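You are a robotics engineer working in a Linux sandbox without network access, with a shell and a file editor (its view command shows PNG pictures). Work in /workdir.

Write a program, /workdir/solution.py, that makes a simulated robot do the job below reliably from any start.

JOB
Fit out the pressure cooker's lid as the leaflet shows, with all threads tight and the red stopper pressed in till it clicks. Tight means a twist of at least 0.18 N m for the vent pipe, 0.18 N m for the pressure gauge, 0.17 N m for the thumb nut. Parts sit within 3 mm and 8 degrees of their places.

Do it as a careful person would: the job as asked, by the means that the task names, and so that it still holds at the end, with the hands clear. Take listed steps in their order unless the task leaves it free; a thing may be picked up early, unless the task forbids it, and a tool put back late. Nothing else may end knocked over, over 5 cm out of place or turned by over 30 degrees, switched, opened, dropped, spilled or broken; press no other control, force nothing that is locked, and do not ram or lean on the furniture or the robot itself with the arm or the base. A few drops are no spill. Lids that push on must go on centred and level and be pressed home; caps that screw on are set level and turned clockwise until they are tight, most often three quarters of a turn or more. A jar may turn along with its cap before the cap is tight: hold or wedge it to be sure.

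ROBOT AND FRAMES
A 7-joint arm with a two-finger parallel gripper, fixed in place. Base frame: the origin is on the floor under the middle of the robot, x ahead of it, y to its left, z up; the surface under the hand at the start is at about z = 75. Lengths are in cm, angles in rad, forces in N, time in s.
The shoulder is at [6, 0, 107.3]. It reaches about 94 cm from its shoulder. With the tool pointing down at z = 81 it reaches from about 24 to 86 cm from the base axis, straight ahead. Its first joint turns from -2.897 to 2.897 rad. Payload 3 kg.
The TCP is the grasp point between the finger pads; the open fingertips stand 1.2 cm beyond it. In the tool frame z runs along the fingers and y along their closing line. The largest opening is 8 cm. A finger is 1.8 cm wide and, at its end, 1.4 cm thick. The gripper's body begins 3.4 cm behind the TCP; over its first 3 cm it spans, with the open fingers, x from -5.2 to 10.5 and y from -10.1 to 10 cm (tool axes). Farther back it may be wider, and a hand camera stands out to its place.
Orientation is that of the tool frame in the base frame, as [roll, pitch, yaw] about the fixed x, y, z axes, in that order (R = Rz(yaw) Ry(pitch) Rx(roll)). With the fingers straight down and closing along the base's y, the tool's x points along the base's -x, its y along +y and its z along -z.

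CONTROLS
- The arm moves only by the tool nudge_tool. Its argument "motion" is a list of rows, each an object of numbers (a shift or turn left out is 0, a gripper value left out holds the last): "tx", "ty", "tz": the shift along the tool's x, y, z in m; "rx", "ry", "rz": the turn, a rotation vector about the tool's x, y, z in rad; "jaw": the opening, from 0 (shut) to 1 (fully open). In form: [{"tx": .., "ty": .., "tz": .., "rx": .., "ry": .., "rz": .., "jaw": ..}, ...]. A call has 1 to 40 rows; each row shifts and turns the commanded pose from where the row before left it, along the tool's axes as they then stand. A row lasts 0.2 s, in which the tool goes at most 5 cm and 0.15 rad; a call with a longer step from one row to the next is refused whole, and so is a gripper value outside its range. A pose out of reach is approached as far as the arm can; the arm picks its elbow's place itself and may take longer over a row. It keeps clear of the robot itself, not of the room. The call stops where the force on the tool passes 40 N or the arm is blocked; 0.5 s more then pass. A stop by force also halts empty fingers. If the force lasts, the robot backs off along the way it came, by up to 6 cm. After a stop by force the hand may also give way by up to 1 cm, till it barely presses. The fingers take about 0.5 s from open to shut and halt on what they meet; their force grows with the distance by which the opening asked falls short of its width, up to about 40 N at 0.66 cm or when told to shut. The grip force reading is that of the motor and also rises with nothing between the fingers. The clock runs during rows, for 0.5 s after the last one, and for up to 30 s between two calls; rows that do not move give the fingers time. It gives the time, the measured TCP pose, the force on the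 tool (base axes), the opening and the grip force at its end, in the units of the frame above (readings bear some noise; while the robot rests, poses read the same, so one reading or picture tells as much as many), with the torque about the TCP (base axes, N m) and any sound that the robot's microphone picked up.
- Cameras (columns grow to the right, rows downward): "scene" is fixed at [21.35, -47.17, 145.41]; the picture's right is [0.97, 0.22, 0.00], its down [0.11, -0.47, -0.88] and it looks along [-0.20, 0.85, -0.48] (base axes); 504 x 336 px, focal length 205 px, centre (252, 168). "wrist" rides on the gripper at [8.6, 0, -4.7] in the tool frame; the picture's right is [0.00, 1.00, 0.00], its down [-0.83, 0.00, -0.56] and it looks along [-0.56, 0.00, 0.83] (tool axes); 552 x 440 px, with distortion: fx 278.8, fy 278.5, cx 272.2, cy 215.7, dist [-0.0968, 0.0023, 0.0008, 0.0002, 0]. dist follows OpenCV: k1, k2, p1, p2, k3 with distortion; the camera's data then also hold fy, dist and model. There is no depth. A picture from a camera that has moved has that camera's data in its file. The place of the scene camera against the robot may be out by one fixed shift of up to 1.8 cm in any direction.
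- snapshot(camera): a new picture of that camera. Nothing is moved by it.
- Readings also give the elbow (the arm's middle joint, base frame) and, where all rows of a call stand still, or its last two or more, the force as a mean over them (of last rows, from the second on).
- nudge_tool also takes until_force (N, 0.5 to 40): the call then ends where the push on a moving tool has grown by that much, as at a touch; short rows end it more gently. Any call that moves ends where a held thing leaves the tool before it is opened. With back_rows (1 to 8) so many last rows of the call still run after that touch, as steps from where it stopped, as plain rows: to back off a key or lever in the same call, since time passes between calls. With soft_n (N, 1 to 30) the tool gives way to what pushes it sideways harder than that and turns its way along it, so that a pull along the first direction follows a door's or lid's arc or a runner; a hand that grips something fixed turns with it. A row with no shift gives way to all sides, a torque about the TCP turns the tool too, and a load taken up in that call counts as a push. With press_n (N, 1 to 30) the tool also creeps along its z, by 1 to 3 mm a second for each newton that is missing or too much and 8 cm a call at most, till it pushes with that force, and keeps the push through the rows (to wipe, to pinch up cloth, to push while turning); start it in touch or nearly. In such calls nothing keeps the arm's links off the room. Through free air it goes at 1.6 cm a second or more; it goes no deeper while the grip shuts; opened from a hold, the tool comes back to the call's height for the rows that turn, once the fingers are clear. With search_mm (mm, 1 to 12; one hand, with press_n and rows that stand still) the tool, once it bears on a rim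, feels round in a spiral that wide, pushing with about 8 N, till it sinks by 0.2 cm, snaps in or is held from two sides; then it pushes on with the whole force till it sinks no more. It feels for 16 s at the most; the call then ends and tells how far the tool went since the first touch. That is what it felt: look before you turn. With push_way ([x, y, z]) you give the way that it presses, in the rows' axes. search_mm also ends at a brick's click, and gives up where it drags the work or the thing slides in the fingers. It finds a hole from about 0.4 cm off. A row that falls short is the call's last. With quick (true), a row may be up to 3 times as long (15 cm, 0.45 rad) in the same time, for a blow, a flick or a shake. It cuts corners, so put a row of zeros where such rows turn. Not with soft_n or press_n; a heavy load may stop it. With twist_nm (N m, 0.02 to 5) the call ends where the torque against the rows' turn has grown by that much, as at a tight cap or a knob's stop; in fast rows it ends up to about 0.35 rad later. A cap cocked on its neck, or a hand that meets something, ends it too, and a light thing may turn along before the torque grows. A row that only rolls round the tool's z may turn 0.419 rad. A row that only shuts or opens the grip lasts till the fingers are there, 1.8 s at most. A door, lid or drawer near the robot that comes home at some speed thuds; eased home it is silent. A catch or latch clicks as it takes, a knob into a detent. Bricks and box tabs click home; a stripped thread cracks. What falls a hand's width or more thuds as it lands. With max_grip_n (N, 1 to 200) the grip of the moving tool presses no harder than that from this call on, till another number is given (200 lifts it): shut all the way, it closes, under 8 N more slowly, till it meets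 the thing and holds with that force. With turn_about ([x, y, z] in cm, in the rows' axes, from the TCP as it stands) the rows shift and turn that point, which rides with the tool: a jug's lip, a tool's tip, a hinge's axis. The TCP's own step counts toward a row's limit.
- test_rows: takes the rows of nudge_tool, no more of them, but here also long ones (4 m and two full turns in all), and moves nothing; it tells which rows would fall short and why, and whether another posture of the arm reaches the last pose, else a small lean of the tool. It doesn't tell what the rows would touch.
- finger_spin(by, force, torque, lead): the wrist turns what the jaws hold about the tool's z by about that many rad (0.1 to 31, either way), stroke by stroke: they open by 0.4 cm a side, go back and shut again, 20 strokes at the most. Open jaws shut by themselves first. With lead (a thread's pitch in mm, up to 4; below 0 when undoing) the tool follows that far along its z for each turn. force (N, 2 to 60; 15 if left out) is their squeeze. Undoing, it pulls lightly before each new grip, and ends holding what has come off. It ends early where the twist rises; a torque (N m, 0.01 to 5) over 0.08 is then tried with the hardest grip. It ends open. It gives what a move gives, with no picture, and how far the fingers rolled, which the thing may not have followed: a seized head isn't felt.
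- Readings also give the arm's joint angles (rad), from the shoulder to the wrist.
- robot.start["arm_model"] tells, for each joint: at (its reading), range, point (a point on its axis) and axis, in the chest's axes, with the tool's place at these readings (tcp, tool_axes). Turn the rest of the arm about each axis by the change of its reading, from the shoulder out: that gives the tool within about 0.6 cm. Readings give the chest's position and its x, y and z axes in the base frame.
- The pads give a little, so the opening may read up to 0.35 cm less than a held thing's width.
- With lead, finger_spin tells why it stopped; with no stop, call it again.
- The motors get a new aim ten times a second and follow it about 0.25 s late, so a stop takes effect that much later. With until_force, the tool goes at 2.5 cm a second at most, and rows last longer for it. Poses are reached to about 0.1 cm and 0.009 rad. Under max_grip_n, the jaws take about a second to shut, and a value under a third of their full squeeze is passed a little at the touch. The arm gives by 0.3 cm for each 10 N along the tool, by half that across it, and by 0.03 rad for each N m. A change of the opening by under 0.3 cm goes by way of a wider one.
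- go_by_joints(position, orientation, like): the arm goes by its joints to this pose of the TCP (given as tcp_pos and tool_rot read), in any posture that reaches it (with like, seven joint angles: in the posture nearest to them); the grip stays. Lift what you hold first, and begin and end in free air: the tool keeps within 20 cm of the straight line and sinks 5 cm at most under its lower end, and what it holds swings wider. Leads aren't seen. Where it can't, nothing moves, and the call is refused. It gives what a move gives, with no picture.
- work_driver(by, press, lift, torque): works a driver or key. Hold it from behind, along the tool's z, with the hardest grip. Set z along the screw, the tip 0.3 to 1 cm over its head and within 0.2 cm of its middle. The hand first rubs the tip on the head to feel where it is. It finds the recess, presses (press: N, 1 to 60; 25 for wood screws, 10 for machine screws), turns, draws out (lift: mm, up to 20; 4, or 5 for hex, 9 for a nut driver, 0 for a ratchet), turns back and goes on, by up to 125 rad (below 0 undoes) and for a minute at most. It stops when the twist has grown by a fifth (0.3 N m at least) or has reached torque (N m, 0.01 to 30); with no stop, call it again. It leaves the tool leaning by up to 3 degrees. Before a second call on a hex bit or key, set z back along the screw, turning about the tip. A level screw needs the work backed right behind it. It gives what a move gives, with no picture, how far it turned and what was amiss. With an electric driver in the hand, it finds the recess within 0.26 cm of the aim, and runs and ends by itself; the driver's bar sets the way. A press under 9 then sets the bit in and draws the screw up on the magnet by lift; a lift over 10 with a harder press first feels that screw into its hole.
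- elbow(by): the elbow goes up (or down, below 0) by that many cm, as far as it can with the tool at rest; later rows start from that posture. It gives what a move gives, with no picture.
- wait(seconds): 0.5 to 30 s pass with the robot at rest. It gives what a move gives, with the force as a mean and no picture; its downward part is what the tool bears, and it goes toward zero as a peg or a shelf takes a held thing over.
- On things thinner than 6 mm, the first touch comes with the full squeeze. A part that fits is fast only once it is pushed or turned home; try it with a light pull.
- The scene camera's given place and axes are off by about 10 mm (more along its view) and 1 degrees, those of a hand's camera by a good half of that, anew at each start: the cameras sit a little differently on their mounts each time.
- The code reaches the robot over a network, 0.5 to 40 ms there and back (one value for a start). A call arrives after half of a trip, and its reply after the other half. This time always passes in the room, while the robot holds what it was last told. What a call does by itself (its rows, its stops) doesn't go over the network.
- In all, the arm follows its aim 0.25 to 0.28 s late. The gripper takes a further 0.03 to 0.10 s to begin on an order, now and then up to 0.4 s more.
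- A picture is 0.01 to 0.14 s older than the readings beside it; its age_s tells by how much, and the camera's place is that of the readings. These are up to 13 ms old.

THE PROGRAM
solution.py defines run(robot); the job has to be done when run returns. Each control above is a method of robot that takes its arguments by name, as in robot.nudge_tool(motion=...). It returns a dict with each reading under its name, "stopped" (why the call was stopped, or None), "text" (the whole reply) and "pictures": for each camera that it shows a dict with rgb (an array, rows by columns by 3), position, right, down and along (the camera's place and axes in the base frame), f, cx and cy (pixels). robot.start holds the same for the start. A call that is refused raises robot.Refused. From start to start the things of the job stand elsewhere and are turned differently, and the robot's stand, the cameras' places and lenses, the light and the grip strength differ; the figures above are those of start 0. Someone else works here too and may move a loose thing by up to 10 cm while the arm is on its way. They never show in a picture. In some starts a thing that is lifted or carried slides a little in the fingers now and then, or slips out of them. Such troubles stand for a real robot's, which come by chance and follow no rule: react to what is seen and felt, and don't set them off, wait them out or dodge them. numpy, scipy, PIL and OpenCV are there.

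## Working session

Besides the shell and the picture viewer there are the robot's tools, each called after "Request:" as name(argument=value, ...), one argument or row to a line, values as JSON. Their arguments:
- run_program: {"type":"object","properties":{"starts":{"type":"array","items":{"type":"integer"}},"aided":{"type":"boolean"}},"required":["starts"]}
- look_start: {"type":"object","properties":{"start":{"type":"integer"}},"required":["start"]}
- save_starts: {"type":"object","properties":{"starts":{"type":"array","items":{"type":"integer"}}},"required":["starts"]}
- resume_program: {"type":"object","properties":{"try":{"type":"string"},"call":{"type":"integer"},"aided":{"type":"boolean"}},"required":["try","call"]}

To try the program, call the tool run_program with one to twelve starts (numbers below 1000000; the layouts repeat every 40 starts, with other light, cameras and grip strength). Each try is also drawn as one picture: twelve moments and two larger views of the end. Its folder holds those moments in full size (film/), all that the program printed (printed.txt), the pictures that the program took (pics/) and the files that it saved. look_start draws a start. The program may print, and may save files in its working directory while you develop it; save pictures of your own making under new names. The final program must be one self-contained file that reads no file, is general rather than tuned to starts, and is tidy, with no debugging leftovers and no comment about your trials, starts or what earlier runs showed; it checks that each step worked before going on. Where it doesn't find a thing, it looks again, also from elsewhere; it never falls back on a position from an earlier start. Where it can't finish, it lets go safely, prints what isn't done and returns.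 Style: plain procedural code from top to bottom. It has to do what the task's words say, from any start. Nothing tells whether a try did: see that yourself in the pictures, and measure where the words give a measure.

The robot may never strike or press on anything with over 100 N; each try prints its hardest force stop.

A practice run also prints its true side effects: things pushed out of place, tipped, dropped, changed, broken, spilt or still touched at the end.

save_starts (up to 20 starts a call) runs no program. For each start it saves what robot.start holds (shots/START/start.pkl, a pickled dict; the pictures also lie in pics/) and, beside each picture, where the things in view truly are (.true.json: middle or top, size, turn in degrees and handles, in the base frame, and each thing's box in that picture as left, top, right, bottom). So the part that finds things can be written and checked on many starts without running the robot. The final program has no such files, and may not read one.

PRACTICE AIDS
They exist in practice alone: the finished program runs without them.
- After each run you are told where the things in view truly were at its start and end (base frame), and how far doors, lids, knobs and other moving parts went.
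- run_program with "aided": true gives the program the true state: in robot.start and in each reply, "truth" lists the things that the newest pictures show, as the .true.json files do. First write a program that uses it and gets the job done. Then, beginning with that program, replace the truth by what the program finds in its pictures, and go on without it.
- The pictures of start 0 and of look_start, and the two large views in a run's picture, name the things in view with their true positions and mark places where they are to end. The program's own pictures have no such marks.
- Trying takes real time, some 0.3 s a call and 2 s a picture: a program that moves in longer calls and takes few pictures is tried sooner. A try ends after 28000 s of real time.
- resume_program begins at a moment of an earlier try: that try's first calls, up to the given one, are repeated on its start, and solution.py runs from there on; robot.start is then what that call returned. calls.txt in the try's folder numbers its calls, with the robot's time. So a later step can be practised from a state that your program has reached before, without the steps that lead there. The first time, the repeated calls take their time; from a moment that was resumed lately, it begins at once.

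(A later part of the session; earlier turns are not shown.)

```bash
cd /workdir; cat src/s70_work.py
```

```text
# ---------------------------------------------------------------- handling the parts

def let_go(robot, margin=STROKE_GAP):
    """Open the fingers a little and draw them up."""
    grip, state["grip"] = state["grip"], None
    if grip:
        grip["part"]["pose"] = state["tool"] @ grip["held"]
        set_jaws(robot, grip["width"] + margin)
        move(robot, raised(state["aim"], 3), 0.5, until_force=6)


def draw_clear(robot, grip):
    """Slide the held part out from under the gauge's head, if it lies there."""
    skin = outof(state["tool"] @ grip["held"], skin_of(grip["part"]["name"]))
    depths = under_gauge(skin)
    if depths.any():
        outward = unit((skin[depths.argmax()] - outof(state["lid"], [*DIAL, 0])) * [1, 1, 0])
        move(robot, upright(depths.max() * outward + 0.15 * UP) @ state["aim"], 0.3, until_force=4)


def pick_up(robot, part):
    """Grasp a part that has just been measured and lift it clear; tells whether it is in the hand."""
    grasp = plan_grasp(part)
    debug("grasp", grasp and (grasp["neat"], bool(grasp["direct"]), outof(grasp["held"], [0, 0, PARTS[part["name"]]["grips"][0][0]]), round(180 - np.degrees(tilt_of(grasp["held"]))), round(180 - np.degrees(tilt_of(grasp["tool"]))), round(grasp["opening"], 2), np.round(posture(grasp["tool"])[2:], 2)))  # DEV
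    if grasp is None:
        return False
    tool = grasp["tool"]
    measured_twice = any(close_to(tool, earlier, 1.2, np.pi) for earlier in part["tried"])
    part["tried"].append(tool)
    if not travel(robot, raised(tool, 3.5), grasp["opening"]):
        return False
    # A part that does not show from here has been moved, or is only hidden if it was found in the same place again.
    support = fit(SHAPES[part["name"]], part["pose"], [look(robot)], [0.1, 0.1, 0.1, 0.03, 0.03, 0.03], (3, 2))[1]
    debug("still there", support)  # DEV
    if support < 0.3 and not measured_twice:
        return False
    move(robot, tool, 0.35, until_force=4)
    if close_to(state["tool"], tool, 0.35, 0.04):
        set_jaws(robot, 0, max_grip_n=GRIP_FORCE)
        slip = (np.linalg.inv(state["tool"]) @ tool @ grasp["held"] - grasp["held"])[:3, 3]
        debug("gripped", state["opening"], grasp["width"], slip)  # DEV
        neat = grasp["neat"] and abs(state["opening"] + 0.12 - grasp["width"]) < 0.33
        if state["opening"] > 0.5:
            held = pose_of(grasp["held"][:3, :3], grasp["held"][:3, 3] + slip * [1, 0, 1])
            width = grasp["width"] if neat else round(state["opening"], 1)
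            state["grip"] = {"part": part, "held": held, "width": width, "direct": neat and grasp["direct"]}
            if neat or not grasp["neat"]:
                draw_clear(robot, state["grip"])
                reply = move(robot, raised(state["aim"], 2.5), 0.5, until_force=8)
                if not reply["stopped"] and reply["contact_force"][2] > -3.5 and state["grip"]:
                    part["tried"].pop()
                    return True
                if state["grip"]:
                    move(robot, tool, 0.3, until_force=4)
            debug("lift failed", state["tool"][:3, 3] - tool[:3, 3], state["opening"])  # DEV
            let_go(robot, grasp["opening"] - state["opening"])
            return False
        set_jaws(robot, grasp["opening"])
    debug("pick failed", state["tool"][:3, 3] - tool[:3, 3], state["opening"])  # DEV
    move(robot, raised(state["aim"], 3), 0.5, until_force=6)
    return False


def set_down(robot):
    """Put the held part on a clear spot, as upright as can be, to take it up anew."""
    grip = state["grip"]
    tool = plan_set_down(grip["part"], grip["held"], grip["width"])
    debug("set down", tool is not None and (tool[:3, 3], round(np.degrees(tilt_of(tool @ grip["held"]))), round(180 - np.degrees(tilt_of(tool))), np.round(posture(tool)[2:], 2)))  # DEV
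    if tool is None or not travel(robot, raised(tool, 2.5)):
        below = outof(state["aim"] @ grip["held"], skin_of(grip["part"]["name"]))
        tool = raised(state["aim"], -np.min(below[:, 2] - ground_at(obstacles(grip["part"]), below)))
    if state["grip"]:
        move(robot, raised(tool, -0.1), 0.2, until_force=3)
        debug("put at", state["tool"][:3, 3] - tool[:3, 3])  # DEV
        let_go(robot, 1.4)


def line_up(robot, part):
    """Hold the part over its seat by what the camera shows; gives the tool's pose there and how far to stay up."""
    grip, facts, tool = state["grip"], PARTS[part["name"]], None
    for _ in range(5):
        better, short, cost = plan_seat(part, grip["held"], grip["width"], maps_of(obstacles(part)), tool)
        if np.isinf(cost) or not grip["direct"]:
            return None
        if tool is not None and close_to(better, tool, 0.4, 0.05):
            debug("lined up", better[:3, 3] - tool[:3, 3], short)  # DEV
            return better, short
        tool = better
        if not travel(robot, raised(tool, facts["mouth"] - facts["seat"] + 2.2)):
            return None
        view = look(robot)
        grip["held"] = held_as_seen(grip, view)
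        if not follow_lid([view]):
            if not find_lid_again(robot) or not state["grip"]:
                return None
            tool = None
    return None


def feel_for_hole(robot):
    down = state["aim"][:3, :3].T @ -UP
    act(robot, "nudge_tool", motion=[{}] * 4, press_n=3, search_mm=3, push_way=down.tolist())
    state["aim"] = state["tool"]
    check_grip(robot)


def slide_home(robot, part, tool, short):
    """Lower the held part along its guide, down to its seat or its thread; tells whether it went in."""
    facts, snaps = PARTS[part["name"]], part["name"] == "stopper"
    if short and facts["fall"] and not snaps:
        # It settles by its own weight, so the fingers can open well clear of the lid.
        short += 0.1
    entry, lowest, firm = facts["mouth"] - facts["seat"], max(short, facts["thread"]), CLICK_FORCE if snaps else 7
    move(robot, raised(tool, entry + 0.5), 0.5, until_force=3)
    for attempt, (step, force) in enumerate([(0.15, 4), (0.07, 7), (0.07, firm), (0.07, firm)]):
        if state["grip"]:
            goal = raised(state["aim"], tool[2, 3] + (short or -0.03 * force) - state["aim"][2, 3])
            move(robot, goal, step, until_force=force, soft_n=1)
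            state["aim"] = state["tool"]
        height = state["tool"][2, 3] - tool[2, 3]
        debug("slid to", height, state["tool"][:2, 3] - tool[:2, 3])  # DEV
        if height < lowest + 0.22 or not state["grip"]:
            break
        if height > entry - 0.4 and attempt in (1, 2):
            feel_for_hole(robot)
            debug("felt", state["tool"][:3, 3] - tool[:3, 3])  # DEV
    if state["grip"] and part["name"] == "thumb nut" and height < facts["thread"] - 0.35:
        # It has slid past its thread, so it is upside down.
        state["grip"].update(held=turned_over(part["name"], state["grip"]["held"]), direct=False)
        return False
    return bool(state["grip"]) and height < max(entry - 0.4, lowest + 0.22)


def start_thread(robot, part):
    """Give the held part its first turn, pressing it lightly on its thread."""
    axis, part["turned"] = upright((state["aim"] @ state["grip"]["held"])[:3, 3]), 0.0
    angles = np.arange(0, min(part["strokes"][1] - 0.2, 1.2), 0.12)
    poses = [axis @ upright(-0.1 * UP, -angle) @ np.linalg.inv(axis) @ state["aim"] for angle in angles]
    follow(robot, poses, twist_nm=0.15)


def insert(robot, part):
    """Bring the held part onto its seat or its thread and let go; tells whether it got that far."""
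    for _ in range(3):
        found = state["grip"] and line_up(robot, part)
        if not found:
            return False
        if slide_home(robot, part, *found):
            if PARTS[part["name"]]["twist"]:
                start_thread(robot, part)
            let_go(robot)
            return True
    return False


def roll_back(robot, start, width):
    """Open the fingers and return to the start of the stroke; tells whether they had still been on the part."""
    on_part = abs(state["opening"] + 0.1 - width) < 0.4
    follow(robot, [state["aim"], rolled(state["aim"], yaw_of(state["aim"]) - yaw_of(start)), start], width + STROKE_GAP)
    trim_aim()
    return on_part


def spin_down(robot, span, width):
    """Grip the part lightly and turn it through the span; tells whether a rising twist stopped it."""
    # The fingers slip on a narrow part before its thread can strip; a wide one is turned slowly and held lightly.
    rows = int(span / (0.4 if width < 3 else 0.15)) + 1
    pressed = raised(state["aim"], -0.04 - 0.02 * span)
    poses = [state["aim"]] + [rolled(pressed, angle) for angle in np.linspace(0, span, rows + 1)]
    reply = follow(robot, poses, 0, twist_nm=SEATING_TWIST, max_grip_n=90 / width)
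    debug("stroke", SEATING_TWIST, state["tool"][:3, 3] - pressed[:3, 3], reply["contact_force"], reply["moment"][2], reply["opening"], bool(reply["stopped"]))  # DEV
    return bool(reply["stopped"])


def tighten(robot, span, width):
    """Grip the part hard and turn it in small steps, up to the full twist.

    Gives the most that it bore over several steps, and how far the hand has moved to stay on its axis."""
    set_jaws(robot, 0, max_grip_n=HARDEST_GRIP)
    start, shift, twists, most = state["aim"], np.zeros(3), [0.0] * 3, 0.0
    _forces = []  # DEV
    for angle in np.arange(0.04, min(span - 0.2, 1.3), 0.04):
        reply = follow(robot, [pose_of(rolled(start, angle)[:3, :3], start[:3, 3] + shift)])
        push, moment = np.multiply(reply["contact_force"], [1, 1, 0]), reply["moment"]
        _forces.append(np.linalg.norm(push))  # DEV
        if abs(reply["opening"] + 0.1 - width) > 0.4 or np.linalg.norm(push) > 14 or np.hypot(*moment[:2]) > 0.35:
            debug("broke off", reply["opening"], push, moment)  # DEV
            break
        # The hand gives way to a push. While the fingers slip round the part, its axis lies to the right of the push.
        shift += 0.003 * (push + 1.5 * np.cross(push, UP))
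        twists.append(moment[2])
        most = max(most, min(np.mean(twists[-4:]), np.median(twists[-4:])))
        if most > FULL_TWIST:
            break
    debug("tightened", len(twists) - 3, np.mean(twists[3:] or [0]), most, np.mean(_forces), np.max(_forces), shift[:2])  # DEV
    return most, shift


def surely_tight(twists, needed):
    """Whether a part has borne enough; the sooner the fingers slip on it, the more strokes that takes."""
    surplus, most = sum(twist - needed for twist in twists), max(twists, default=0)
    return surplus > SURPLUS_TWIST or most > (needed if len(twists) == MOST_SLIPS else FULL_TWIST)


def waits_for_twin(part):
    """Whether a part is a nut that is only to be run down, since the handle's other end is not yet held."""
    twins = [other for other in state["parts"] if other["name"] == part["name"] and other is not part]
    return part["name"] == "thumb nut" and all(twin["seat"] is None for twin in twins)


def work_thread(robot, part, start):
    """Turn a part stroke by stroke from this pose, which is kept on its axis; tells whether it bore the twist."""
    facts, span, twists = PARTS[part["name"]], part["strokes"][1], []
    width = facts["grips"][0][2]
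    roll_back(robot, start, width)
    for _ in range(int(MOST_TURN / span)):
        part["turned"] += span
        if not twists:
            down = spin_down(robot, span, width)
            if not roll_back(robot, start, width):
                return False
            if not down:
                continue
            if waits_for_twin(part):
                return True
        twist, shift = tighten(robot, span, width)
        start[:3, 3] += shift
        twists = [*twists, twist] if twist > SEATING_TWIST else []
        if not roll_back(robot, start, width) or surely_tight(twists, facts["twist"]) or len(twists) == MOST_SLIPS:
            break
    debug("screwed", np.round(twists, 2), part["turned"])  # DEV
    return surely_tight(twists, facts["twist"])


def screw_home(robot, part):
    """Run a part down its thread and tighten it; the fingers come and go where they have the most room."""
    start, middle, done = seat_of(part) @ part["strokes"][0], min(part["strokes"][1] / 2, 0.7), False
    if travel(robot, raised(rolled(start, middle), 3), PARTS[part["name"]]["grips"][0][2] + STROKE_GAP):
        if not move(robot, rolled(start, middle), 0.4, until_force=4)["stopped"]:
            done = work_thread(robot, part, start)
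            move(robot, rolled(start, middle))
        move(robot, raised(state["aim"], 3), 0.5, until_force=6)
    return done


def press_home(robot, part):
    """Press on the top of a part with the shut fingers; tells whether it bore more than the force of a click."""
    top = np.vstack(pieces_of(SHAPES[part["name"]]))[:, 2].max()
    tools = seat_of(part) @ spins_of(part["name"]) @ pose_of(DOWN, (top + FINGER_TIP) * UP)
    short, crowding = room_for(tools, 0, 0, maps_of(obstacles(part)))
    tool = tools[np.argmin(strain(tools) + 10 * short + crowding)]
    if not travel(robot, raised(tool, part["pose"][2, 3] - seat_of(part)[2, 3] + 0.8), 0.01):
        return False
    stopped = move(robot, raised(tool, -1.2), 0.09, until_force=CLICK_FORCE + 8)["stopped"]
    debug("pressed", state["tool"][:3, 3] - tool[:3, 3], state["heard"])  # DEV
    move(robot, raised(state["aim"], 3), 1)
    return bool(stopped)


def clicked():
    return "snap" in state["heard"] or "click" in state["heard"]


def caught(part):
    """Whether a part is already held by its thread or its catch, so that lifting it would lift the lid."""
    facts, offset = PARTS[part["name"]], np.linalg.inv(seat_of(part)) @ part["pose"]
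    if np.hypot(*offset[:2, 3]) > 0.4 or tilt_of(offset) > 0.2:
        return False
    if facts["twist"]:
        return offset[2, 3] < facts["thread"] + (0.2 if part["turned"] < MOST_TURN else -0.2)
    return part["name"] == "stopper" and offset[2, 3] < 0.3


def make_fast(robot, part):
    """Screw or press home a part that stands on its guide; tells whether it is then seen on its seat and is fast."""
    threaded, snaps = bool(PARTS[part["name"]]["twist"]), part["name"] == "stopper"
    fast = screw_home(robot, part) if threaded else clicked() or not snaps
    offset = inspect(robot, part)
    for _ in range(2 if threaded or snaps else 0):
        if fast and seated(offset) or offset is None or tilt_of(offset) > 0.2 or part["turned"] > MOST_TURN:
            break
        fast = screw_home(robot, part) if threaded else press_home(robot, part) or clicked()
        offset = inspect(robot, part)
    if fast and seated(offset):
        part["seat"] = upright(offset[:3, 3] + [*part["place"], PARTS[part["name"]]["seat"]])
        part["fast"] = not waits_for_twin(part)
        map_floor()
    return part["seat"] is not None


def reopen(part):
    """Count a part that has been put on its seat as still to be fitted."""
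    part.update(pose=seat_of(part), seat=None, fast=False)
    map_floor()


def fit_part(robot, part):
    """One step of the leaflet; tells whether the part ends on its seat."""
    if part["seat"] is not None:
        reopen(part)
    if PARTS[part["name"]]["twist"]:
        part["strokes"] = plan_strokes(part)
    for _ in range(18):
        checkpoint(part)  # DEV
        state["heard"] = ""
        if not locate(robot, part):
            break
        if caught(part):
            if make_fast(robot, part) or part["turned"] > MOST_TURN:
                break
        elif pick_up(robot, part):
            if insert(robot, part):
                if make_fast(robot, part):
                    break
            elif state["grip"]:
                set_down(robot)
    return part["seat"] is not None


def all_in_place(robot):
    """Look the finished lid over; parts that are no longer on their seats count as not fitted."""
    views = views_of_lid(robot)
    if not follow_lid(views) and find_lid_again(robot):
        views = views_of_lid(robot)
    for part in state["parts"]:
        covered = part["name"] in ("washer", "heat shield", "vent pipe")
        if not covered and not seated(offset_on_seat(part, views)) and not seated(inspect(robot, part)):
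            reopen(part)
    return all(part["fast"] for part in state["parts"])


def find_things(robot):
    """Find the lid and then all else on the table; tells whether the lid was found."""
    lid_views = measure_lid(robot, view_of(robot.start["pictures"]["wrist"], state["opening"]))
    if lid_views is not None:
        take_stock(robot, lid_views)
    return lid_views is not None


def parts_due():
    """The parts that have work to be done on them now, in the leaflet's order."""
    return [part for part in state["parts"] if part["seat"] is None or not (part["fast"] or waits_for_twin(part))]


def follow_leaflet(robot):
    """Take the leaflet's steps in their order, up to the first that fails, and look the result over."""
    for _ in range(3):
        while parts_due():
            if not fit_part(robot, parts_due()[0]):
                return
        if all_in_place(robot):
            return


def clear_hand(robot):
    """Put down whatever is still held, and take the hand away from the lid."""
    if state["grip"]:
        set_down(robot)
    travel(robot, hand_down(state["lid"][:3, 3] + 22 * UP, bearing_of(state["lid"][:3, 3])), WIDEST)


def run(robot):
    note(robot.start)
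    state["aim"] = state["tool"]
    state["shoulder"] = np.add(robot.start["chest position"], robot.start["arm_model"]["point"][0])
    state["parts"] = [dict(name=name, place=place, pose=None, seat=None, fast=False, tried=[], turned=0.0)
                      for name, place in LEAFLET_STEPS]
    if not find_things(robot):
        print("Not done: the lid was not found, so no part is fitted.")
        return
    for stage in (follow_leaflet, clear_hand):
        try:
            stage(robot)
        except robot.Refused as refusal:
            print("The robot refused a call:", refusal)
            state["aim"] = state["tool"]
    missing = [part["name"] for part in state["parts"] if not part["fast"]]
    if missing:
        print("Not done: these parts are not seated and fast: " + ", ".join(missing) + ".")
    else:
        print("Done: all parts are seated, the threads are tight and the stopper is home.")
```

```bash
cd /workdir; cat src/s10_const.py src/s60_look.py
```

```text
"""Fit out a pressure cooker's lid.

The parts are found with the hand's camera, seated in the leaflet's order and made fast, and each is then looked over.
Lengths are in cm, angles in rad, forces in N and twists in N m. A pose is a 4 x 4 matrix in the base frame."""
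import functools
import itertools

import cv2
import numpy as np
from scipy.spatial.transform import Rotation

UP = np.array([0.0, 0.0, 1.0])
DOWN = np.diag([-1.0, 1, -1])
CROSS = np.array([[0, 0, 0], [1.5, 0, 0], [-1.5, 0, 0], [0, 1.5, 0], [0, -1.5, 0]])

# The arm: the lengths of its links, its span from shoulder to wrist, and the travel of its last joint.
UPPER_ARM, FOREARM, FOREARM_KINK, WRIST_OFFSET, HAND_LENGTH, ARM_RADIUS = 32.66, 39.28, 0.212, 8.8, 20.7, 7.5
SHORTEST_SPAN, LONGEST_SPAN = 23.0, 71.7
WRIST_MIDDLE, WRIST_TRAVEL = 0.785, 2.78

# The hand, in the tool's frame. A finger's boxes are given from its pad outward, then along the tool.
WIDEST, FINGER_HALF, FINGER_TIP, FINGER_GAP = 8.0, 0.95, 1.2, 0.08
FINGER_BOXES = [(0, 1.4, -0.85, 1.0), (0.7, 2.1, -1.7, -0.85), (1.3, 2.8, -3.5, -1.7)]
PALM_BOX = [[-2.1, -10.2, -9.5], [2.1, 10.2, -3.4]]
HAND_BOXES = [PALM_BOX, [[-3.2, -10.2, -9.5], [3.2, 10.2, -5]], [[-5.2, -1.8, -8.7], [-2, 1.8, -5]],
              [[7.7, -1.6, -9], [11.8, 1.6, -5.5]], [[3, -1.6, -11], [10, 1.6, -7.5]]]
HAND_RINGS = [(5, -10), (9.5, -12), (9.5, -16), (7, -21)]

# The hand's camera, and how far its true seat may be from the nominal one.
CAMERA_ON_TOOL = np.array([[0, -0.8266, -0.5628, 8.57], [1, 0, 0, 0], [0, -0.5628, 0.8266, -4.72], [0, 0, 0, 1]])
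CAMERA_SLOPE = np.arctan2(0.8266, 0.5628)
MOUNT_SPREAD = [0.6, 0.6, 1.0, 0.015, 0.015, 0.015]

# Views of the lid (turn, distance, slope in degrees) and of the table (bearing from the lid in degrees, distance).
LID_VIEWS = [(0, 27, 66), (-1.6, 21, 56), (-0.5, 19, 46), (0.7, 21, 62), (1.8, 19, 48), (3.0, 22, 60)]
TABLE_VIEWS = [(0, 50), (-26, 50), (-52, 50), (-46, 76), (-27, 76), (-9, 76),
               (9, 76), (27, 76), (46, 76), (52, 50), (26, 50)]

# Seeing: steps along a line of sight, the faintest edge, and the share of edges that a match must meet.
RAY_STEPS = np.concatenate([[0.06, 0.14], np.arange(0.25, 2, 0.22), np.arange(2, 7, 0.45)])
EDGE_FLOOR = 3.0
LID_SEEN, FOUND, SURE = 0.42, 0.44, 0.55

# The map of heights, and the height over the table that counts as taken wherever the hand travels.
SKIN_GAP, MAP_CELL, MAP_HALF, CLUTTER = 0.1, 0.15, 700, 4.7

# Handling: forces, the cost of a second grasp, the strokes that run a thread down, and the twists that end them.
GRIP_FORCE, HARDEST_GRIP, CLICK_FORCE, REGRASP_COST = 25, 200, 16, 5.0
STROKE_DEPTH, STROKE_GAP, LONGEST_STROKE, MOST_TURN, MOST_SLIPS = 0.7, 0.9, 3.0, 70, 8
SEATING_TWIST, FULL_TWIST, SURPLUS_TWIST = 0.13, 0.38, 0.4

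# All that is learnt during a run.
state = {"mount": np.eye(4), "doubt": 0.7, "table": 75.0, "white": np.ones(3, np.float32),
         "lid": None, "stands": [], "parts": [], "grip": None, "heard": ""}


# ---------------------------------------------------------------- going and looking

def travel(robot, goal, opening=None):
    """Take the tool to the goal through free air; tells whether it got there with what it holds."""
    grip = state["grip"]
    for _ in range(3):
        up, onward = route_to(goal, opening or state["opening"])
        follow(robot, up + onward, opening, len(up))
        if state["grip"] is not grip:
            return False
        raise_elbow(robot)
        if close_to(state["tool"], goal, 0.6, 0.04):
            return True
        debug("fell short", goal[:3, 3], state["tool"][:3, 3], np.round(posture(goal)[2:], 2))  # DEV
        trim_aim()
    return False


def look_from(robot, tools):
    """Pictures from these poses of the tool, each raised as far as the things below call for."""
    views, tools = [], np.array([within_reach(tool) for tool in tools])
    for tool, lift in zip(tools, lifts_for(tools, state["opening"] if state["grip"] else WIDEST)):
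        travel(robot, within_reach(raised(tool, lift)), None if state["grip"] else WIDEST)
        views.append(look(robot))
    return views


def look_round(robot, place, height, count=3):
    """Pictures of a place from several sides, with the tool so far from it."""
    rolls = np.arange(-1.4, 3.1, 0.2)
    tools = np.array([hover(place, bearing_of(place) + roll, height) for roll in rolls])
    costs = 0.3 * lifts_for(tools, WIDEST) + np.minimum(strain(tools), 5)
    away = np.abs(rolls + posture(state["aim"])[2])
    rounds = [np.arange(count)[::way] * 6 + first for first in range(len(rolls) - 6 * (count - 1)) for way in (1, -1)]
    return look_from(robot, tools[min(rounds, key=lambda picks: costs[picks].sum() + 0.4 * away[picks[0]])])


def survey(robot, swing=0.0):
    """Pictures that cover the table on both sides of the lid."""
    ahead = bearing_of(state["lid"][:3, 3])
    bearings = [(ahead + np.radians(angle + swing), distance) for angle, distance in TABLE_VIEWS]
    return look_from(robot, [aim_camera(around(bearing, distance, state["table"]), bearing, 38, np.radians(70))
                             for bearing, distance in bearings])


def look_wide(robot, place, distance, rolls):
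    """Pictures of the surroundings of a place, from so far off and from these sides."""
    return look_from(robot, [aim_camera(place, bearing_of(place) + roll, distance, np.radians(68)) for roll in rolls])


def views_of_lid(robot):
    middle = state["lid"][:3, 3] + 0.7 * UP
    return look_from(robot, [aim_camera(middle, bearing_of(middle) + roll, distance, np.radians(slope))
                             for roll, distance, slope in LID_VIEWS])


def light_on(lid, views):
    """The colour of the light, as the lid's bare metal shows it."""
    colours = np.vstack([laid_out(view, level_grid(lid[:3, 3], 12, 0.5))[0].reshape(-1, 3) for view in views])
    colours = colours[(colours.min(axis=1) > 30) & (colours.max(axis=1) < 235)]
    return np.median(colours / colours[:, 1:2], axis=0)


def measure_lid(robot, view):
    """Find the lid, and use it to learn the camera's true seat, the light's colour and the table's height."""
    ahead = bearing_of(state["tool"][:3, 3])
    for swing in (0, 0.6, -0.6, 0.2, 1.2, -1.2, -0.2):
        lid, support = spot_lid(view)
        if support > LID_SEEN:
            state["lid"] = lid
            map_floor()
            views = views_of_lid(robot)
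            lid, support = calibrate(lid, views)
            debug("calibrated", support, lid[:3, 3], np.degrees(yaw_of(lid)))  # DEV
            if support > LID_SEEN:
                state.update(lid=lid, table=lid[2, 3] - LID_HEIGHT, doubt=0.25, white=light_on(lid, views))
                map_floor()
                return views
            state["mount"] = np.eye(4)
        move(robot, aim_camera(around(ahead + swing, 54, state["table"]), ahead + swing, 42, np.radians(70)))
        view = look(robot)
    return None


def find_lid_again(robot):
    """Look for a lid that is no longer where it was."""
    for _ in range(3):
        middle = state["lid"][:3, 3]
        views = look_wide(robot, middle, 34, (-0.4, 0.6, 1.6))
        lid, support = max((spot_lid(view) for view in views), key=lambda item: item[1])
        lid[2, 3] = middle[2]
        lid, _ = fit(LID_DISH, lid, views, [2, 2, 1e-3, 1e-4, 1e-4, 1e-4], (8, 6, 4, 3))
        if support > 0.3:
            state["lid"] = turn_lid(lid[:3, 3], views, fittings())
            if follow_lid(views):
                return True
    return False


def take_stock(robot, lid_views):
    """Find the boards, the leaflet and the parts."""
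    views = survey(robot)
    state["stands"] = find_stands(views)
    map_floor()
    known = [outof(state["lid"], np.vstack(pieces_of(LID_DISH)))]
    known += [outof(stand["pose"], np.vstack(pieces_of(BOARD)))
              for stand in state["stands"] if stand["name"] != "leaflet"]
    for part in sorted(state["parts"], key=lambda part: list(PARTS).index(part["name"])):
        part["pose"], worth = find_part(part, lid_views + views, state["lid"][:3, 3], 62)
        debug("found", part["name"], worth, part["pose"] is not None and middle_of(part["name"], part["pose"]))  # DEV
        if worth > SURE:
            known.append(part["pose"][None, :3, 3])
    state["top"] = cv2.convexHull(np.vstack(known)[:, :2].astype(np.float32))


def right_way_round(nut, pose, views):
    """A nut's pose with the countersunk face as its foot; on its side, where that does not show, as it lay before."""
    if abs(pose[2, 2]) < 0.6:
        return pose if pose[:3, 2] @ nut["pose"][:3, 2] > 0 else turned_over(nut["name"], pose)
    pose = pose if pose[2, 2] > 0 else turned_over(nut["name"], pose)
    plain, sunk = (fit([hole(radius, 1.4)], pose, views, [0.03, 0.03, 0.01, 1e-3, 1e-3, 1e-3], (2, 2))[1]
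                   for radius in (NUT_BORE, NUT_COUNTERSINK))
    debug("nut face", plain, sunk)  # DEV
    return pose if plain > sunk else turned_over(nut["name"], pose)


def locate(robot, part):
    """Measure a part's pose from close by; where it is gone, search round there and then the whole table."""
    on_guide = part["pose"] is not None and np.hypot(*into(seat_of(part), part["pose"][:3, 3])[:2]) < 0.6
    if on_guide and inspect(robot, part) is not None:
        return True
    name, swings, bar, rejected = part["name"], [0, 9, -9], FOUND, []
    for _ in range(10):
        if part["pose"] is None:
            if not swings:
                break
            views, bar = survey(robot, swings.pop(0)), bar - 0.03
            state["stands"] = find_stands(views)
            map_floor()
            rejected = [(place, worth) for place, worth in rejected if worth < bar]
            part["pose"], worth = find_part(part, views, state["lid"][:3, 3], 62, [place for place, _ in rejected])
            debug("surveyed for", name, worth)  # DEV
            if part["pose"] is None:
                continue
        place, resting = middle_of(name, part["pose"]), afloat(name, part["pose"]) < 0.8
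        if not resting:
            place[2] = min(place[2], ground_at(state["floor"], place) + ball_of(SHAPES[name])[0][2] + 0.3)
        views = look_round(robot, place, 9.5 if PARTS[name]["round"] else 12)
        pose, worth = recognise(name, place, 2.0, views, [part["pose"]] if resting else [])
        debug("close", name, worth, middle_of(name, pose), np.degrees(tilt_of(pose)))  # DEV
        if worth > bar and not taken(part, pose):
            part["pose"] = right_way_round(part, pose, views) if name == "thumb nut" else pose
            return True
        rejected.append((place, 0.0 if taken(part, pose) else worth))
        wider = look_wide(robot, place, 30, (1.6, 0.6, -0.4))
        part["pose"], worth = find_part(part, wider + views, place, 24, [place for place, _ in rejected])
        debug("nearby", name, worth)  # DEV
        if worth < bar:
            part["pose"] = None
    return False


def held_as_seen(grip, view):
    """The held part's pose in the tool's frame, put right where the view shows that it has slid."""
    name, tool = grip["part"]["name"], view["tool"]
    view = {key: value for key, value in view.items() if key not in ("held", "free")}
    kept, support = fit(SHAPES[name], tool @ grip["held"], [view], [0.02, 0.02, 0.02, 1e-3, 1e-3, 1e-3], (3, 2),
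                        axes=tool[:3, :3])
    slides = [pose_of(turn([0, lean, 0]), [aside, 0, along])
              for lean, aside, along in itertools.product((0, -0.25, 0.25), (0, -0.3, 0.3), (0, 0.35, 0.7))]
    fits = [fit(SHAPES[name], tool @ slide @ grip["held"], [view], [0.3, 0.02, 0.3, 1e-3, 0.2, 1e-3], (6, 4, 3, 2, 2),
                axes=tool[:3, :3]) for slide in slides]
    slid, better = max(((pose, worth - 0.25 * np.linalg.norm(middle_of(name, pose) - middle_of(name, kept)))
                        for pose, worth in fits), key=lambda item: item[1])
    _d = np.linalg.inv(tool) @ slid  # DEV
    debug("held", name, support, better, _d[:3, 3] - grip["held"][:3, 3], np.degrees(cv2.Rodrigues(_d[:3, :3] @ grip["held"][:3, :3].T)[0].ravel()))  # DEV
    return np.linalg.inv(tool) @ slid if better > support + 0.08 else grip["held"]


def seated(offset):
    if offset is None:
        return False
    return np.hypot(*offset[:2, 3]) < 0.27 and abs(offset[2, 3]) < 0.25 and tilt_of(offset) < 0.12


def offset_on_seat(part, views):
    """A part's pose in its seat's frame, or None if the views do not show it there."""
    name, facts, seat = part["name"], PARTS[part["name"]], seat_of(part)
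    behind = [(LID_DISH + fittings(part), state["lid"])]
    fits = [fit(SHAPES[name], raised(seat, height), views, [0.3, 0.3, 0.5, 0.1, 0.1, 0.05], blockers=behind)
            for height in np.arange(0, facts["mouth"] - facts["seat"] + 0.2, 0.3)]
    pose, support = max(fits, key=lambda item: item[1])
    offset = np.linalg.inv(seat) @ pose
    debug("inspect", name, support, offset[:3, 3], np.degrees(tilt_of(offset)), np.degrees(yaw_of(offset)))  # DEV
    return offset if support > FOUND and np.hypot(*offset[:2, 3]) < 0.5 else None


def inspect(robot, part):
    """Look for a part on its seat, twice if it does not seem home; gives its pose in the seat's frame, or None."""
    name, offset = part["name"], None
    for count, height in ((2, 8), (4, 7)):
        views = look_round(robot, middle_of(name, seat_of(part)), height if PARTS[name]["round"] else height + 3, count)
        if follow_lid(views, [(SHAPES[name], seat_of(part))]) or find_lid_again(robot):
            offset = offset_on_seat(part, views)
        part["pose"] = seat_of(part) if offset is None else seat_of(part) @ offset
        if seated(offset):
            break
    return offset
```

```bash
cd /workdir; cat src/s25_models.py; cat v/mkcases.py v/t_d.py v/t_grasp.py; cat tools/build.py tools/final.py tools/logger.py; ls data | tail -30
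```

```text
# ---------------------------------------------------------------- the things of the job

def peg(radius, low, high, at=(0, 0), gap=0.17):
    return body([(radius + 1, low), (radius, low), (radius, high), (0, high)], at, gap=gap)


def socket(radius, bore, low, high, at):
    return body([(radius + 1, low), (radius, low), (radius, high), (bore, high), (bore, low)], at)


def block(half_x, half_y, low, high, at=(0, 0), gap=0.5):
    return body([(0, low), (0.02, low), (0.02, high), (0, high)], at, (half_x - 0.02, half_y - 0.02), gap=gap)


def mushroom(stem, head, neck, height, bevel, gap):
    return body([(0, 0), (stem - 0.1, 0), (stem, 0.1), (stem, neck), (head, neck), (head, height - bevel),
                 (head - bevel, height), (0, height)], gap=gap)


def strip(radius, height):
    return [body([(0, 0), (radius, 0), (radius, height), (0, height)], half=(STUD_X, 0), gap=0.3),
            hole(0.35, height, (-STUD_X, 0)), hole(0.35, height, (STUD_X, 0))]


# The lid's frame lies in the middle of its flat top, with y toward the two threaded bosses.
VENT, DIAL, RELIEF, LOCK = (-6.2, 5.8), (6.2, 5.8), (-5.0, -7.2), (5.0, -7.2)
STUD_X, STUD_Y = 6.2, -1.0
LID_RADIUS, LID_FLAT, LID_SLOPE, LID_HEIGHT = 16.4, 12.2, 2.2, 3.8
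LID_DISH = [body([(0, -LID_HEIGHT), (LID_RADIUS, -LID_HEIGHT), (LID_RADIUS, -LID_SLOPE), (LID_FLAT, 0), (0, 0)],
                 gap=0.6)]
LID_FITTINGS = ([body([(2.5, 0), (1.3, 0), (1.3, 0.38), (0.49, 0.38), (0.49, 1.88), (0, 1.88)], at)
                 for at in (VENT, DIAL)]
                + [peg(0.29, 0, 3.0, (x, STUD_Y)) for x in (-STUD_X, STUD_X)]
                + [socket(1.2, 0.72, 0, 1.12, RELIEF), socket(0.95, 0.52, 0, 2.02, LOCK)])

# Each part's frame lies in the middle of its foot, with z up along its axis.
SHAPES = {
    "washer": [body([(0.58, 0), (0.6, 0), (1.3, 0), (1.3, 0.6), (0.58, 0.6), (0.58, 0)])],
    "vent pipe": [body([(0.52, 1), (0.52, 0), (1.32, 0), (1.32, 1.55), (0.4, 1.55), (0.4, 3.68), (0.28, 3.8), (0, 3.8)],
                       gap=0.14)],
    "gauge": [mushroom(1.1, 2.39, 1.93, 3.4, 0.21, 0.22)],
    "stopper": [mushroom(0.59, 1.04, 1.1, 2.2, 0.1, 0.13)],
    "lock pin": [mushroom(0.39, 0.79, 2.1, 3.3, 0.08, 0.12)],
    "heat shield": strip(1.58, 0.8),
    "handle": strip(1.28, 0.9) + [block(0.47, 0.8, 0.9, 3.5, (x, 0), 0.3) for x in (-2.7, 2.7)]
    + [body([(0, 3.5), (0.2, 3.5), (0.34, 3.64), (0.34, 4.79), (0.2, 4.93), (0, 4.93)], half=(2.91, 0.72), gap=0.3)],
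    "thumb nut": [body([(0.32, 1), (0.32, 0), (1.15, 0), (1.15, 1.4), (0.32, 1.4), (0.32, 0.4)], gap=0.14)],
    "weight": [body([(0, 0), (1.6, 0), (1.6, 2.81), (1.41, 3.0), (0, 3.0)]),
               body([(1.9, 1.6), (1.6, 1.85), (1.62, 2.8)], solid=False)],
}

# A thumb nut takes its thread only with the countersunk face down: the radii of its hole there and on top.
NUT_COUNTERSINK, NUT_BORE = 0.41, 0.31

PAINTED = {"weight": [peg(1.6, 1.85, 3.0)], "lock pin": [peg(0.79, 2.1, 3.3)]}

# A board's frame lies on the table under its middle, with y toward its rail. The leaflet's lies in the middle
# of its foot; its edges are given by the foot's two ends and the slant of its sides.
BOARD = [block(10, 15, 0, 0.8), block(10, 0.4, 0.8, 3.0, (0, 14.6))]
VALVE_PEGS = [peg(0.45, 0.8, 1.6, (4.5, -3.5)), socket(1.1, 0.65, 0.8, 1.6, (4.5, 4.5)),
              socket(0.9, 0.45, 0.8, 2.2, (0, 10))]
LEAFLET_EDGES = [(-21, 0, 0.1), (21, 0, 0.1), (0, 13.5, 26.4)]
SHAPES.update({
    "lid": LID_DISH + LID_FITTINGS,
    "valve board": BOARD + VALVE_PEGS + [peg(radius, 0.8, top, (x, -11)) for x in (-4.5, 4.5)
                                         for radius, top in ((0.9, 1.7), (0.3, 2.2))],
    "handle board": BOARD + [peg(0.25, 0.8, 1.6, (x, -10.5)) for x in (-4, 4)] + [block(7, 1.2, 0.8, 1.8, (0, -3))],
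    "leaflet": [block(21.5, 2.5, 0, 9, (0, 2)), block(21.5, 2.3, 0, 18, (0, 6.7)), block(21.5, 5.5, 0, 27, (0, 14.4))],
})

# Hue (degrees) with its tolerance, and the least and most saturation.
PAINTS = {"red": (3, 5, 0.5, 2), "orange": (19, 2.5, 0.62, 2), "brass": (40, 4, 0.62, 2), "yellow": (46, 3, 0.55, 2),
          "green": (128, 10, 0.28, 2), "blue": (220, 10, 0.4, 2), "wood": (30, 5, 0.3, 2)}
PAINT_WEIGHT = 0.6

# For each part, the easiest to find first:
#   paint, size, tries: its colour, the size of that spot, and how many such spots to try
#   round, flips: whether its outline is the same when turned about its axis, and when upside down
#   grips: height, half height, width and turn of the places where it can be held
#   seat, mouth: the heights of its foot over the lid when seated and when it first meets what guides it
#   fall: how far it may be left to slide home by itself
#   thread, twist: how far it runs down a thread, and the twist that makes it tight
PARTS = {
    "heat shield": dict(paint="green", size=3.0, tries=3, round=False, flips=True, grips=[(0.4, 0.4, 3.16, 0)],
                        seat=0.0, mouth=3.0, fall=0.6, thread=0.0, twist=None),
    "handle": dict(paint="black", size=2.5, tries=3, round=False, flips=False,
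                   grips=[(4.2, 0.58, 2.16, 0), (4.2, 0.58, 6.5, np.pi / 2)],
                   seat=0.8, mouth=3.0, fall=0.6, thread=0.0, twist=None),
    "weight": dict(paint="blue", size=0.7, tries=3, round=True, flips=False, grips=[(1.9, 0.9, 3.2, 0)],
                   seat=3.0, mouth=4.78, fall=0.6, thread=0.0, twist=None),
    "stopper": dict(paint="red", size=0.6, tries=3, round=True, flips=False, grips=[(1.62, 0.5, 2.08, 0)],
                    seat=0.08, mouth=1.12, fall=0.5, thread=0.0, twist=None),
    "washer": dict(paint="orange", size=0.6, tries=4, round=True, flips=True, grips=[(0.3, 0.3, 2.6, 0)],
                   seat=0.38, mouth=1.88, fall=0.7, thread=0.0, twist=None),
    "gauge": dict(paint="dial", size=1.4, tries=6, round=True, flips=False, grips=[(2.56, 0.62, 4.78, 0)],
                  seat=0.98, mouth=1.88, fall=0.0, thread=0.48, twist=0.18),
    "lock pin": dict(paint="yellow", size=0.5, tries=3, round=True, flips=False, grips=[(2.66, 0.56, 1.58, 0)],
                     seat=0.03, mouth=2.02, fall=0.8, thread=0.0, twist=None),
    "thumb nut": dict(paint="brass", size=0.6, tries=10, round=True, flips=True, grips=[(0.7, 0.7, 2.3, 0)],
                      seat=1.7, mouth=3.0, fall=0.0, thread=0.6, twist=0.17),
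    "vent pipe": dict(paint="steel", size=0.7, tries=10, round=True, flips=False, grips=[(0.78, 0.77, 2.62, 0)],
                      seat=0.98, mouth=1.88, fall=0.0, thread=0.48, twist=0.18),
}
LEAFLET_STEPS = [("washer", VENT), ("washer", DIAL), ("vent pipe", VENT), ("gauge", DIAL), ("stopper", RELIEF),
                 ("lock pin", LOCK), ("heat shield", (0, STUD_Y)), ("handle", (0, STUD_Y)),
                 ("thumb nut", (-STUD_X, STUD_Y)), ("thumb nut", (STUD_X, STUD_Y)), ("weight", VENT)]
exec(open('/workdir/tools/dev.py').read())
import json,sys
def views_at(run,n,count=3):
    L=[json.loads(l) for l in open(f'{run}/log.jsonl')]
    snaps=[l for l in L if l['call']=='snapshot' and l['args'].get('camera')=='wrist']
    files=sorted(glob.glob(f'{run}/pics/*_wrist.json'),key=lambda f:int(f.split('/')[-1].split('_')[0]))
    V=[]
    for f,l in [(f,l) for f,l in zip(files,[L[0]]+snaps) if l['n']<=n][-count:]:
        p=json.load(open(f));p['rgb']=cv2.imread(f[:-4]+'png')[...,::-1].copy()
        v=view_of(p,l.get('opening') or 8.0);v['truth']=l.get('truth') or [];v['rgb']=p['rgb'];v['n']=l['n'];V.append(v)
    return V
def case(s,n,name,tr='025',count=3):
    run=f'/workdir/data/{tr}_start{s}'
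    fs=sorted(glob.glob(run+'/state_*.pkl'));ns=[int(f[-8:-4]) for f in fs]
    k=min(i for i,m in enumerate(ns) if m>=n) if ns[-1]>=n else len(ns)-1
    state.update(pickle.load(open(fs[k],'rb')));map_floor()
    for p in state['parts']: p.setdefault('fast',p['seat'] is not None)
    part=[p for p in state['parts'] if p['name']==name and p['seat'] is None and not p.get('enough')]
    return part[0],views_at(run,n,count),None
INV={'washer':'fibre washer','weight':'valve weight','handle':'lid handle','gauge':'pressure gauge','stopper':'safety stopper','heat shield':'heat shield','thumb nut':'thumb nut','lock pin':'lock pin','vent pipe':'vent pipe'}
CASES=[(0,668,'heat shield'),(2,641,'heat shield'),(6,578,'heat shield'),(10,632,'heat shield'),(11,1020,'heat shield'),(19,555,'heat shield'),(21,618,'heat shield'),(26,747,'heat shield'),(29,536,'heat shield'),(31,524,'heat shield'),(10,1021,'handle'),(26,914,'handle'),(10,1331,'thumb nut'),(19,1734,'thumb nut'),(2,1657,'thumb nut'),(26,177,'washer')]
np.set_printoptions(precision=2,suppress=True,linewidth=200)
exec(open('/workdir/v/mkcases.py').read())
import time
for s,n,name in [(26,893,'handle'),(10,862,'handle'),(19,850,'handle'),(29,665,'handle'),(21,838,'handle')][int(sys.argv[1])::2]:
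    part,vs,_=case(s,n,name);part['tried']=[]
    t=[t for v in vs for t in v['truth'] if t['name']==INV[name]][0]
    part['pose'],w=recognise(name,np.array(t['centre']),2.0,vs)
    for it in range(5):
        t0=time.time();g=plan_grasp(part)
        if g is None: print('None');break
        print(s,'grasp lean in part',round(180-np.degrees(tilt_of(g['held']))),'tool',round(180-np.degrees(tilt_of(g['tool']))),g['direct'],'%.0fs'%(time.time()-t0))
        if g['direct']: break
        state['tool']=g['tool'];t0=time.time();tool=plan_set_down(part,g['held'],g['width'])
        p=tool@g['held'];tilt=np.degrees(tilt_of(p));print('   down',tool[:3,3],'tilt',round(tilt),'%.0fs'%(time.time()-t0))
        top=np.arctan2(p[1,2],p[0,2]);side=np.cross(UP,heading(top));want=np.radians(92.7 if tilt>25 else 0)
        R=turn(side*(want-np.radians(tilt)))@p[:3,:3];q=pose_of(R,p[:3,3]+heading(top)*1.0);sk=outof(q,skin_of(name));q[2,3]-=np.min(sk[:,2]-ground_at(state['floor'],sk));part['pose']=q
import time,sys
exec(open('/workdir/v/mkcases.py').read())
np.set_printoptions(precision=2,suppress=True,linewidth=200)
for s,n,name in CASES[int(sys.argv[1])::2]:
    if name in('handle','thumb nut'): continue
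    part,vs,V=case(s,n,name);part['tried']=[]
    for p in state['parts']: p.setdefault('fast',p['seat'] is not None)
    t=[t for v in vs for t in v['truth'] if t['name']==INV[name]]
    t=min(t,key=lambda t:np.linalg.norm(middle_of(name,part['pose'])-t['centre'])) if part['pose'] is not None else t[0]
    t0=time.time();pose,w=recognise(name,np.array(t['centre']),2.0,vs);part['pose']=pose;t1=time.time()
    g=plan_grasp(part)
    out=None
    if g:
        sh=room_for(g['tool'][None],g['width'],g['opening'],maps_of(obstacles(part)))[0]
        out=(g['neat'],bool(g['direct']),into(g['held'],np.zeros(3)),round(180-np.degrees(tilt_of(g['tool']))),g['opening'],sh)
    print(s,n,name,'worth %.2f'%w,'err %.2f'%np.linalg.norm(middle_of(name,pose)-t['centre']),'tilt',round(np.degrees(tilt_of(pose))),t['tilt'],'afloat %.2f'%afloat(name,pose),out,'%.0f %.0f'%(t1-t0,time.time()-t1),flush=True)
"""build.py [state.pkl [extra.py]] : development build with the logger"""
import sys,glob,base64,zlib
s=''.join(open(f).read() for f in sorted(glob.glob('/workdir/src/s*.py')))
if len(sys.argv)>2: s+='\n\n'+open(sys.argv[2]).read()
l=open('/workdir/tools/logger.py').read()
if len(sys.argv)>1 and sys.argv[1]!='-': l=l.replace('_RESUME = None','_RESUME = %r'%base64.b64encode(zlib.compress(open(sys.argv[1],'rb').read())).decode())
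open('/workdir/solution.py','w').write(s+l);compile(s+l,'solution','exec')
"""final.py : the single file without development lines"""
import glob
s=''.join(open(f).read() for f in sorted(glob.glob('/workdir/src/s*.py')))
s=''.join(l for l in s.splitlines(True) if not l.rstrip().endswith('# DEV'))
compile(s,'solution','exec');open('/workdir/solution.py','w').write(s)


import json as _json, time as _time
class _Log:
    def __init__(self, robot):
        self.r = robot; self.start = robot.start; self.Refused = robot.Refused; self.n = 0; self.clock = 0; self.t0 = _time.time()
        self.f = open("log.jsonl", "w"); self.truth = robot.start.get("truth")
        self.f.write(_json.dumps(dict(n=0, call="start", text=robot.start["text"], truth=self.truth, arm=robot.start.get("arm_model"))) + "\n")
    def __getattr__(self, name):
        def call(**kw):
            r = getattr(self.r, name)(**kw); self.n += 1; self.clock = r.get('clock', self.clock)
            if "truth" in r: self.truth = r["truth"]
            if "heard" in r["text"]: print("HEARD", [l for l in r["text"].split("\n") if "heard" in l])
            if r.get("stopped") and not any(w in r["stopped"] for w in ("by as much as was asked", "torque grew by the amount", "it sank and bears")): print("STOP", r["stopped"][:150])
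            a = {k: (len(v) if k == "motion" else v) for k, v in kw.items()}
            self.f.write(_json.dumps(dict(n=self.n, call=name, args=a, t=round(_time.time() - self.t0, 1), cpu=round(_time.process_time(), 1), text=r["text"], tag=state.get("tag"), opening=state.get("opening"),
                truth=r.get("truth") if name == "snapshot" else None, mount=state["mount"].tolist() if name == "snapshot" else None), default=lambda o: np.asarray(o).tolist()) + "\n"); self.f.flush()
            return r
        return call
import pickle as _pickle, base64 as _b64, zlib as _zlib
_RESUME = None
def debug(*a):
    print(*[np.round(x, 2) if isinstance(x, (float, np.floating)) else x for x in a])
def checkpoint(part):
    state["tag"] = part["name"]; print("=====", part["name"], "t", round(_time.time() - _L.t0), "clock", _L.clock)
    _pickle.dump({k: v for k, v in state.items() if k != "floor"}, open("state_%04d.pkl" % _L.n, "wb"))
_find_things = find_things
def find_things(robot):
    if _RESUME is None: return _find_things(robot)
    now = {k: state[k] for k in ("tool", "opening", "elbow")}
    state.update(_pickle.loads(_zlib.decompress(_b64.b64decode(_RESUME)))); state.update(now)
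    if not close_to(state["aim"], state["tool"], 0.3, 0.02): state["aim"] = state["tool"]
    for part in state["parts"]: part.setdefault("tried", []); part.setdefault("turned", 0.0); part.setdefault("fast", part["seat"] is not None)
    map_floor(); return True
_run = run
_out = open("notes.txt", "w")
def print(*a, **k):
    _out.write("[%d] " % _L.n + " ".join(str(x) for x in a) + "\n"); _out.flush()
def run(robot):
    global _L
    np.set_printoptions(precision=2, suppress=True, linewidth=200)
    _L = _Log(robot)
    try:
        _run(_L); print('END t', round(_time.time() - _L.t0), 'cpu', round(_time.process_time()), 'clock', _L.clock, 'rss', __import__('resource').getrusage(0).ru_maxrss // 1024, __import__('os').uname()[1])
    except Exception:
        import traceback; print(traceback.format_exc()); raise
026_start212
026_start213
026_start214
026_start215
026_start216
026_start217
026_start218
026_start219
026_start220
026_start221
026_start222
031_start216
032_start213
033_start213
033_start215
033_start216
033_start217
034_start217
035_start280
035_start282
035_start286
035_start290
035_start291
035_start294
035_start299
035_start301
035_start306
035_start309
035_start311
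035_start315
```

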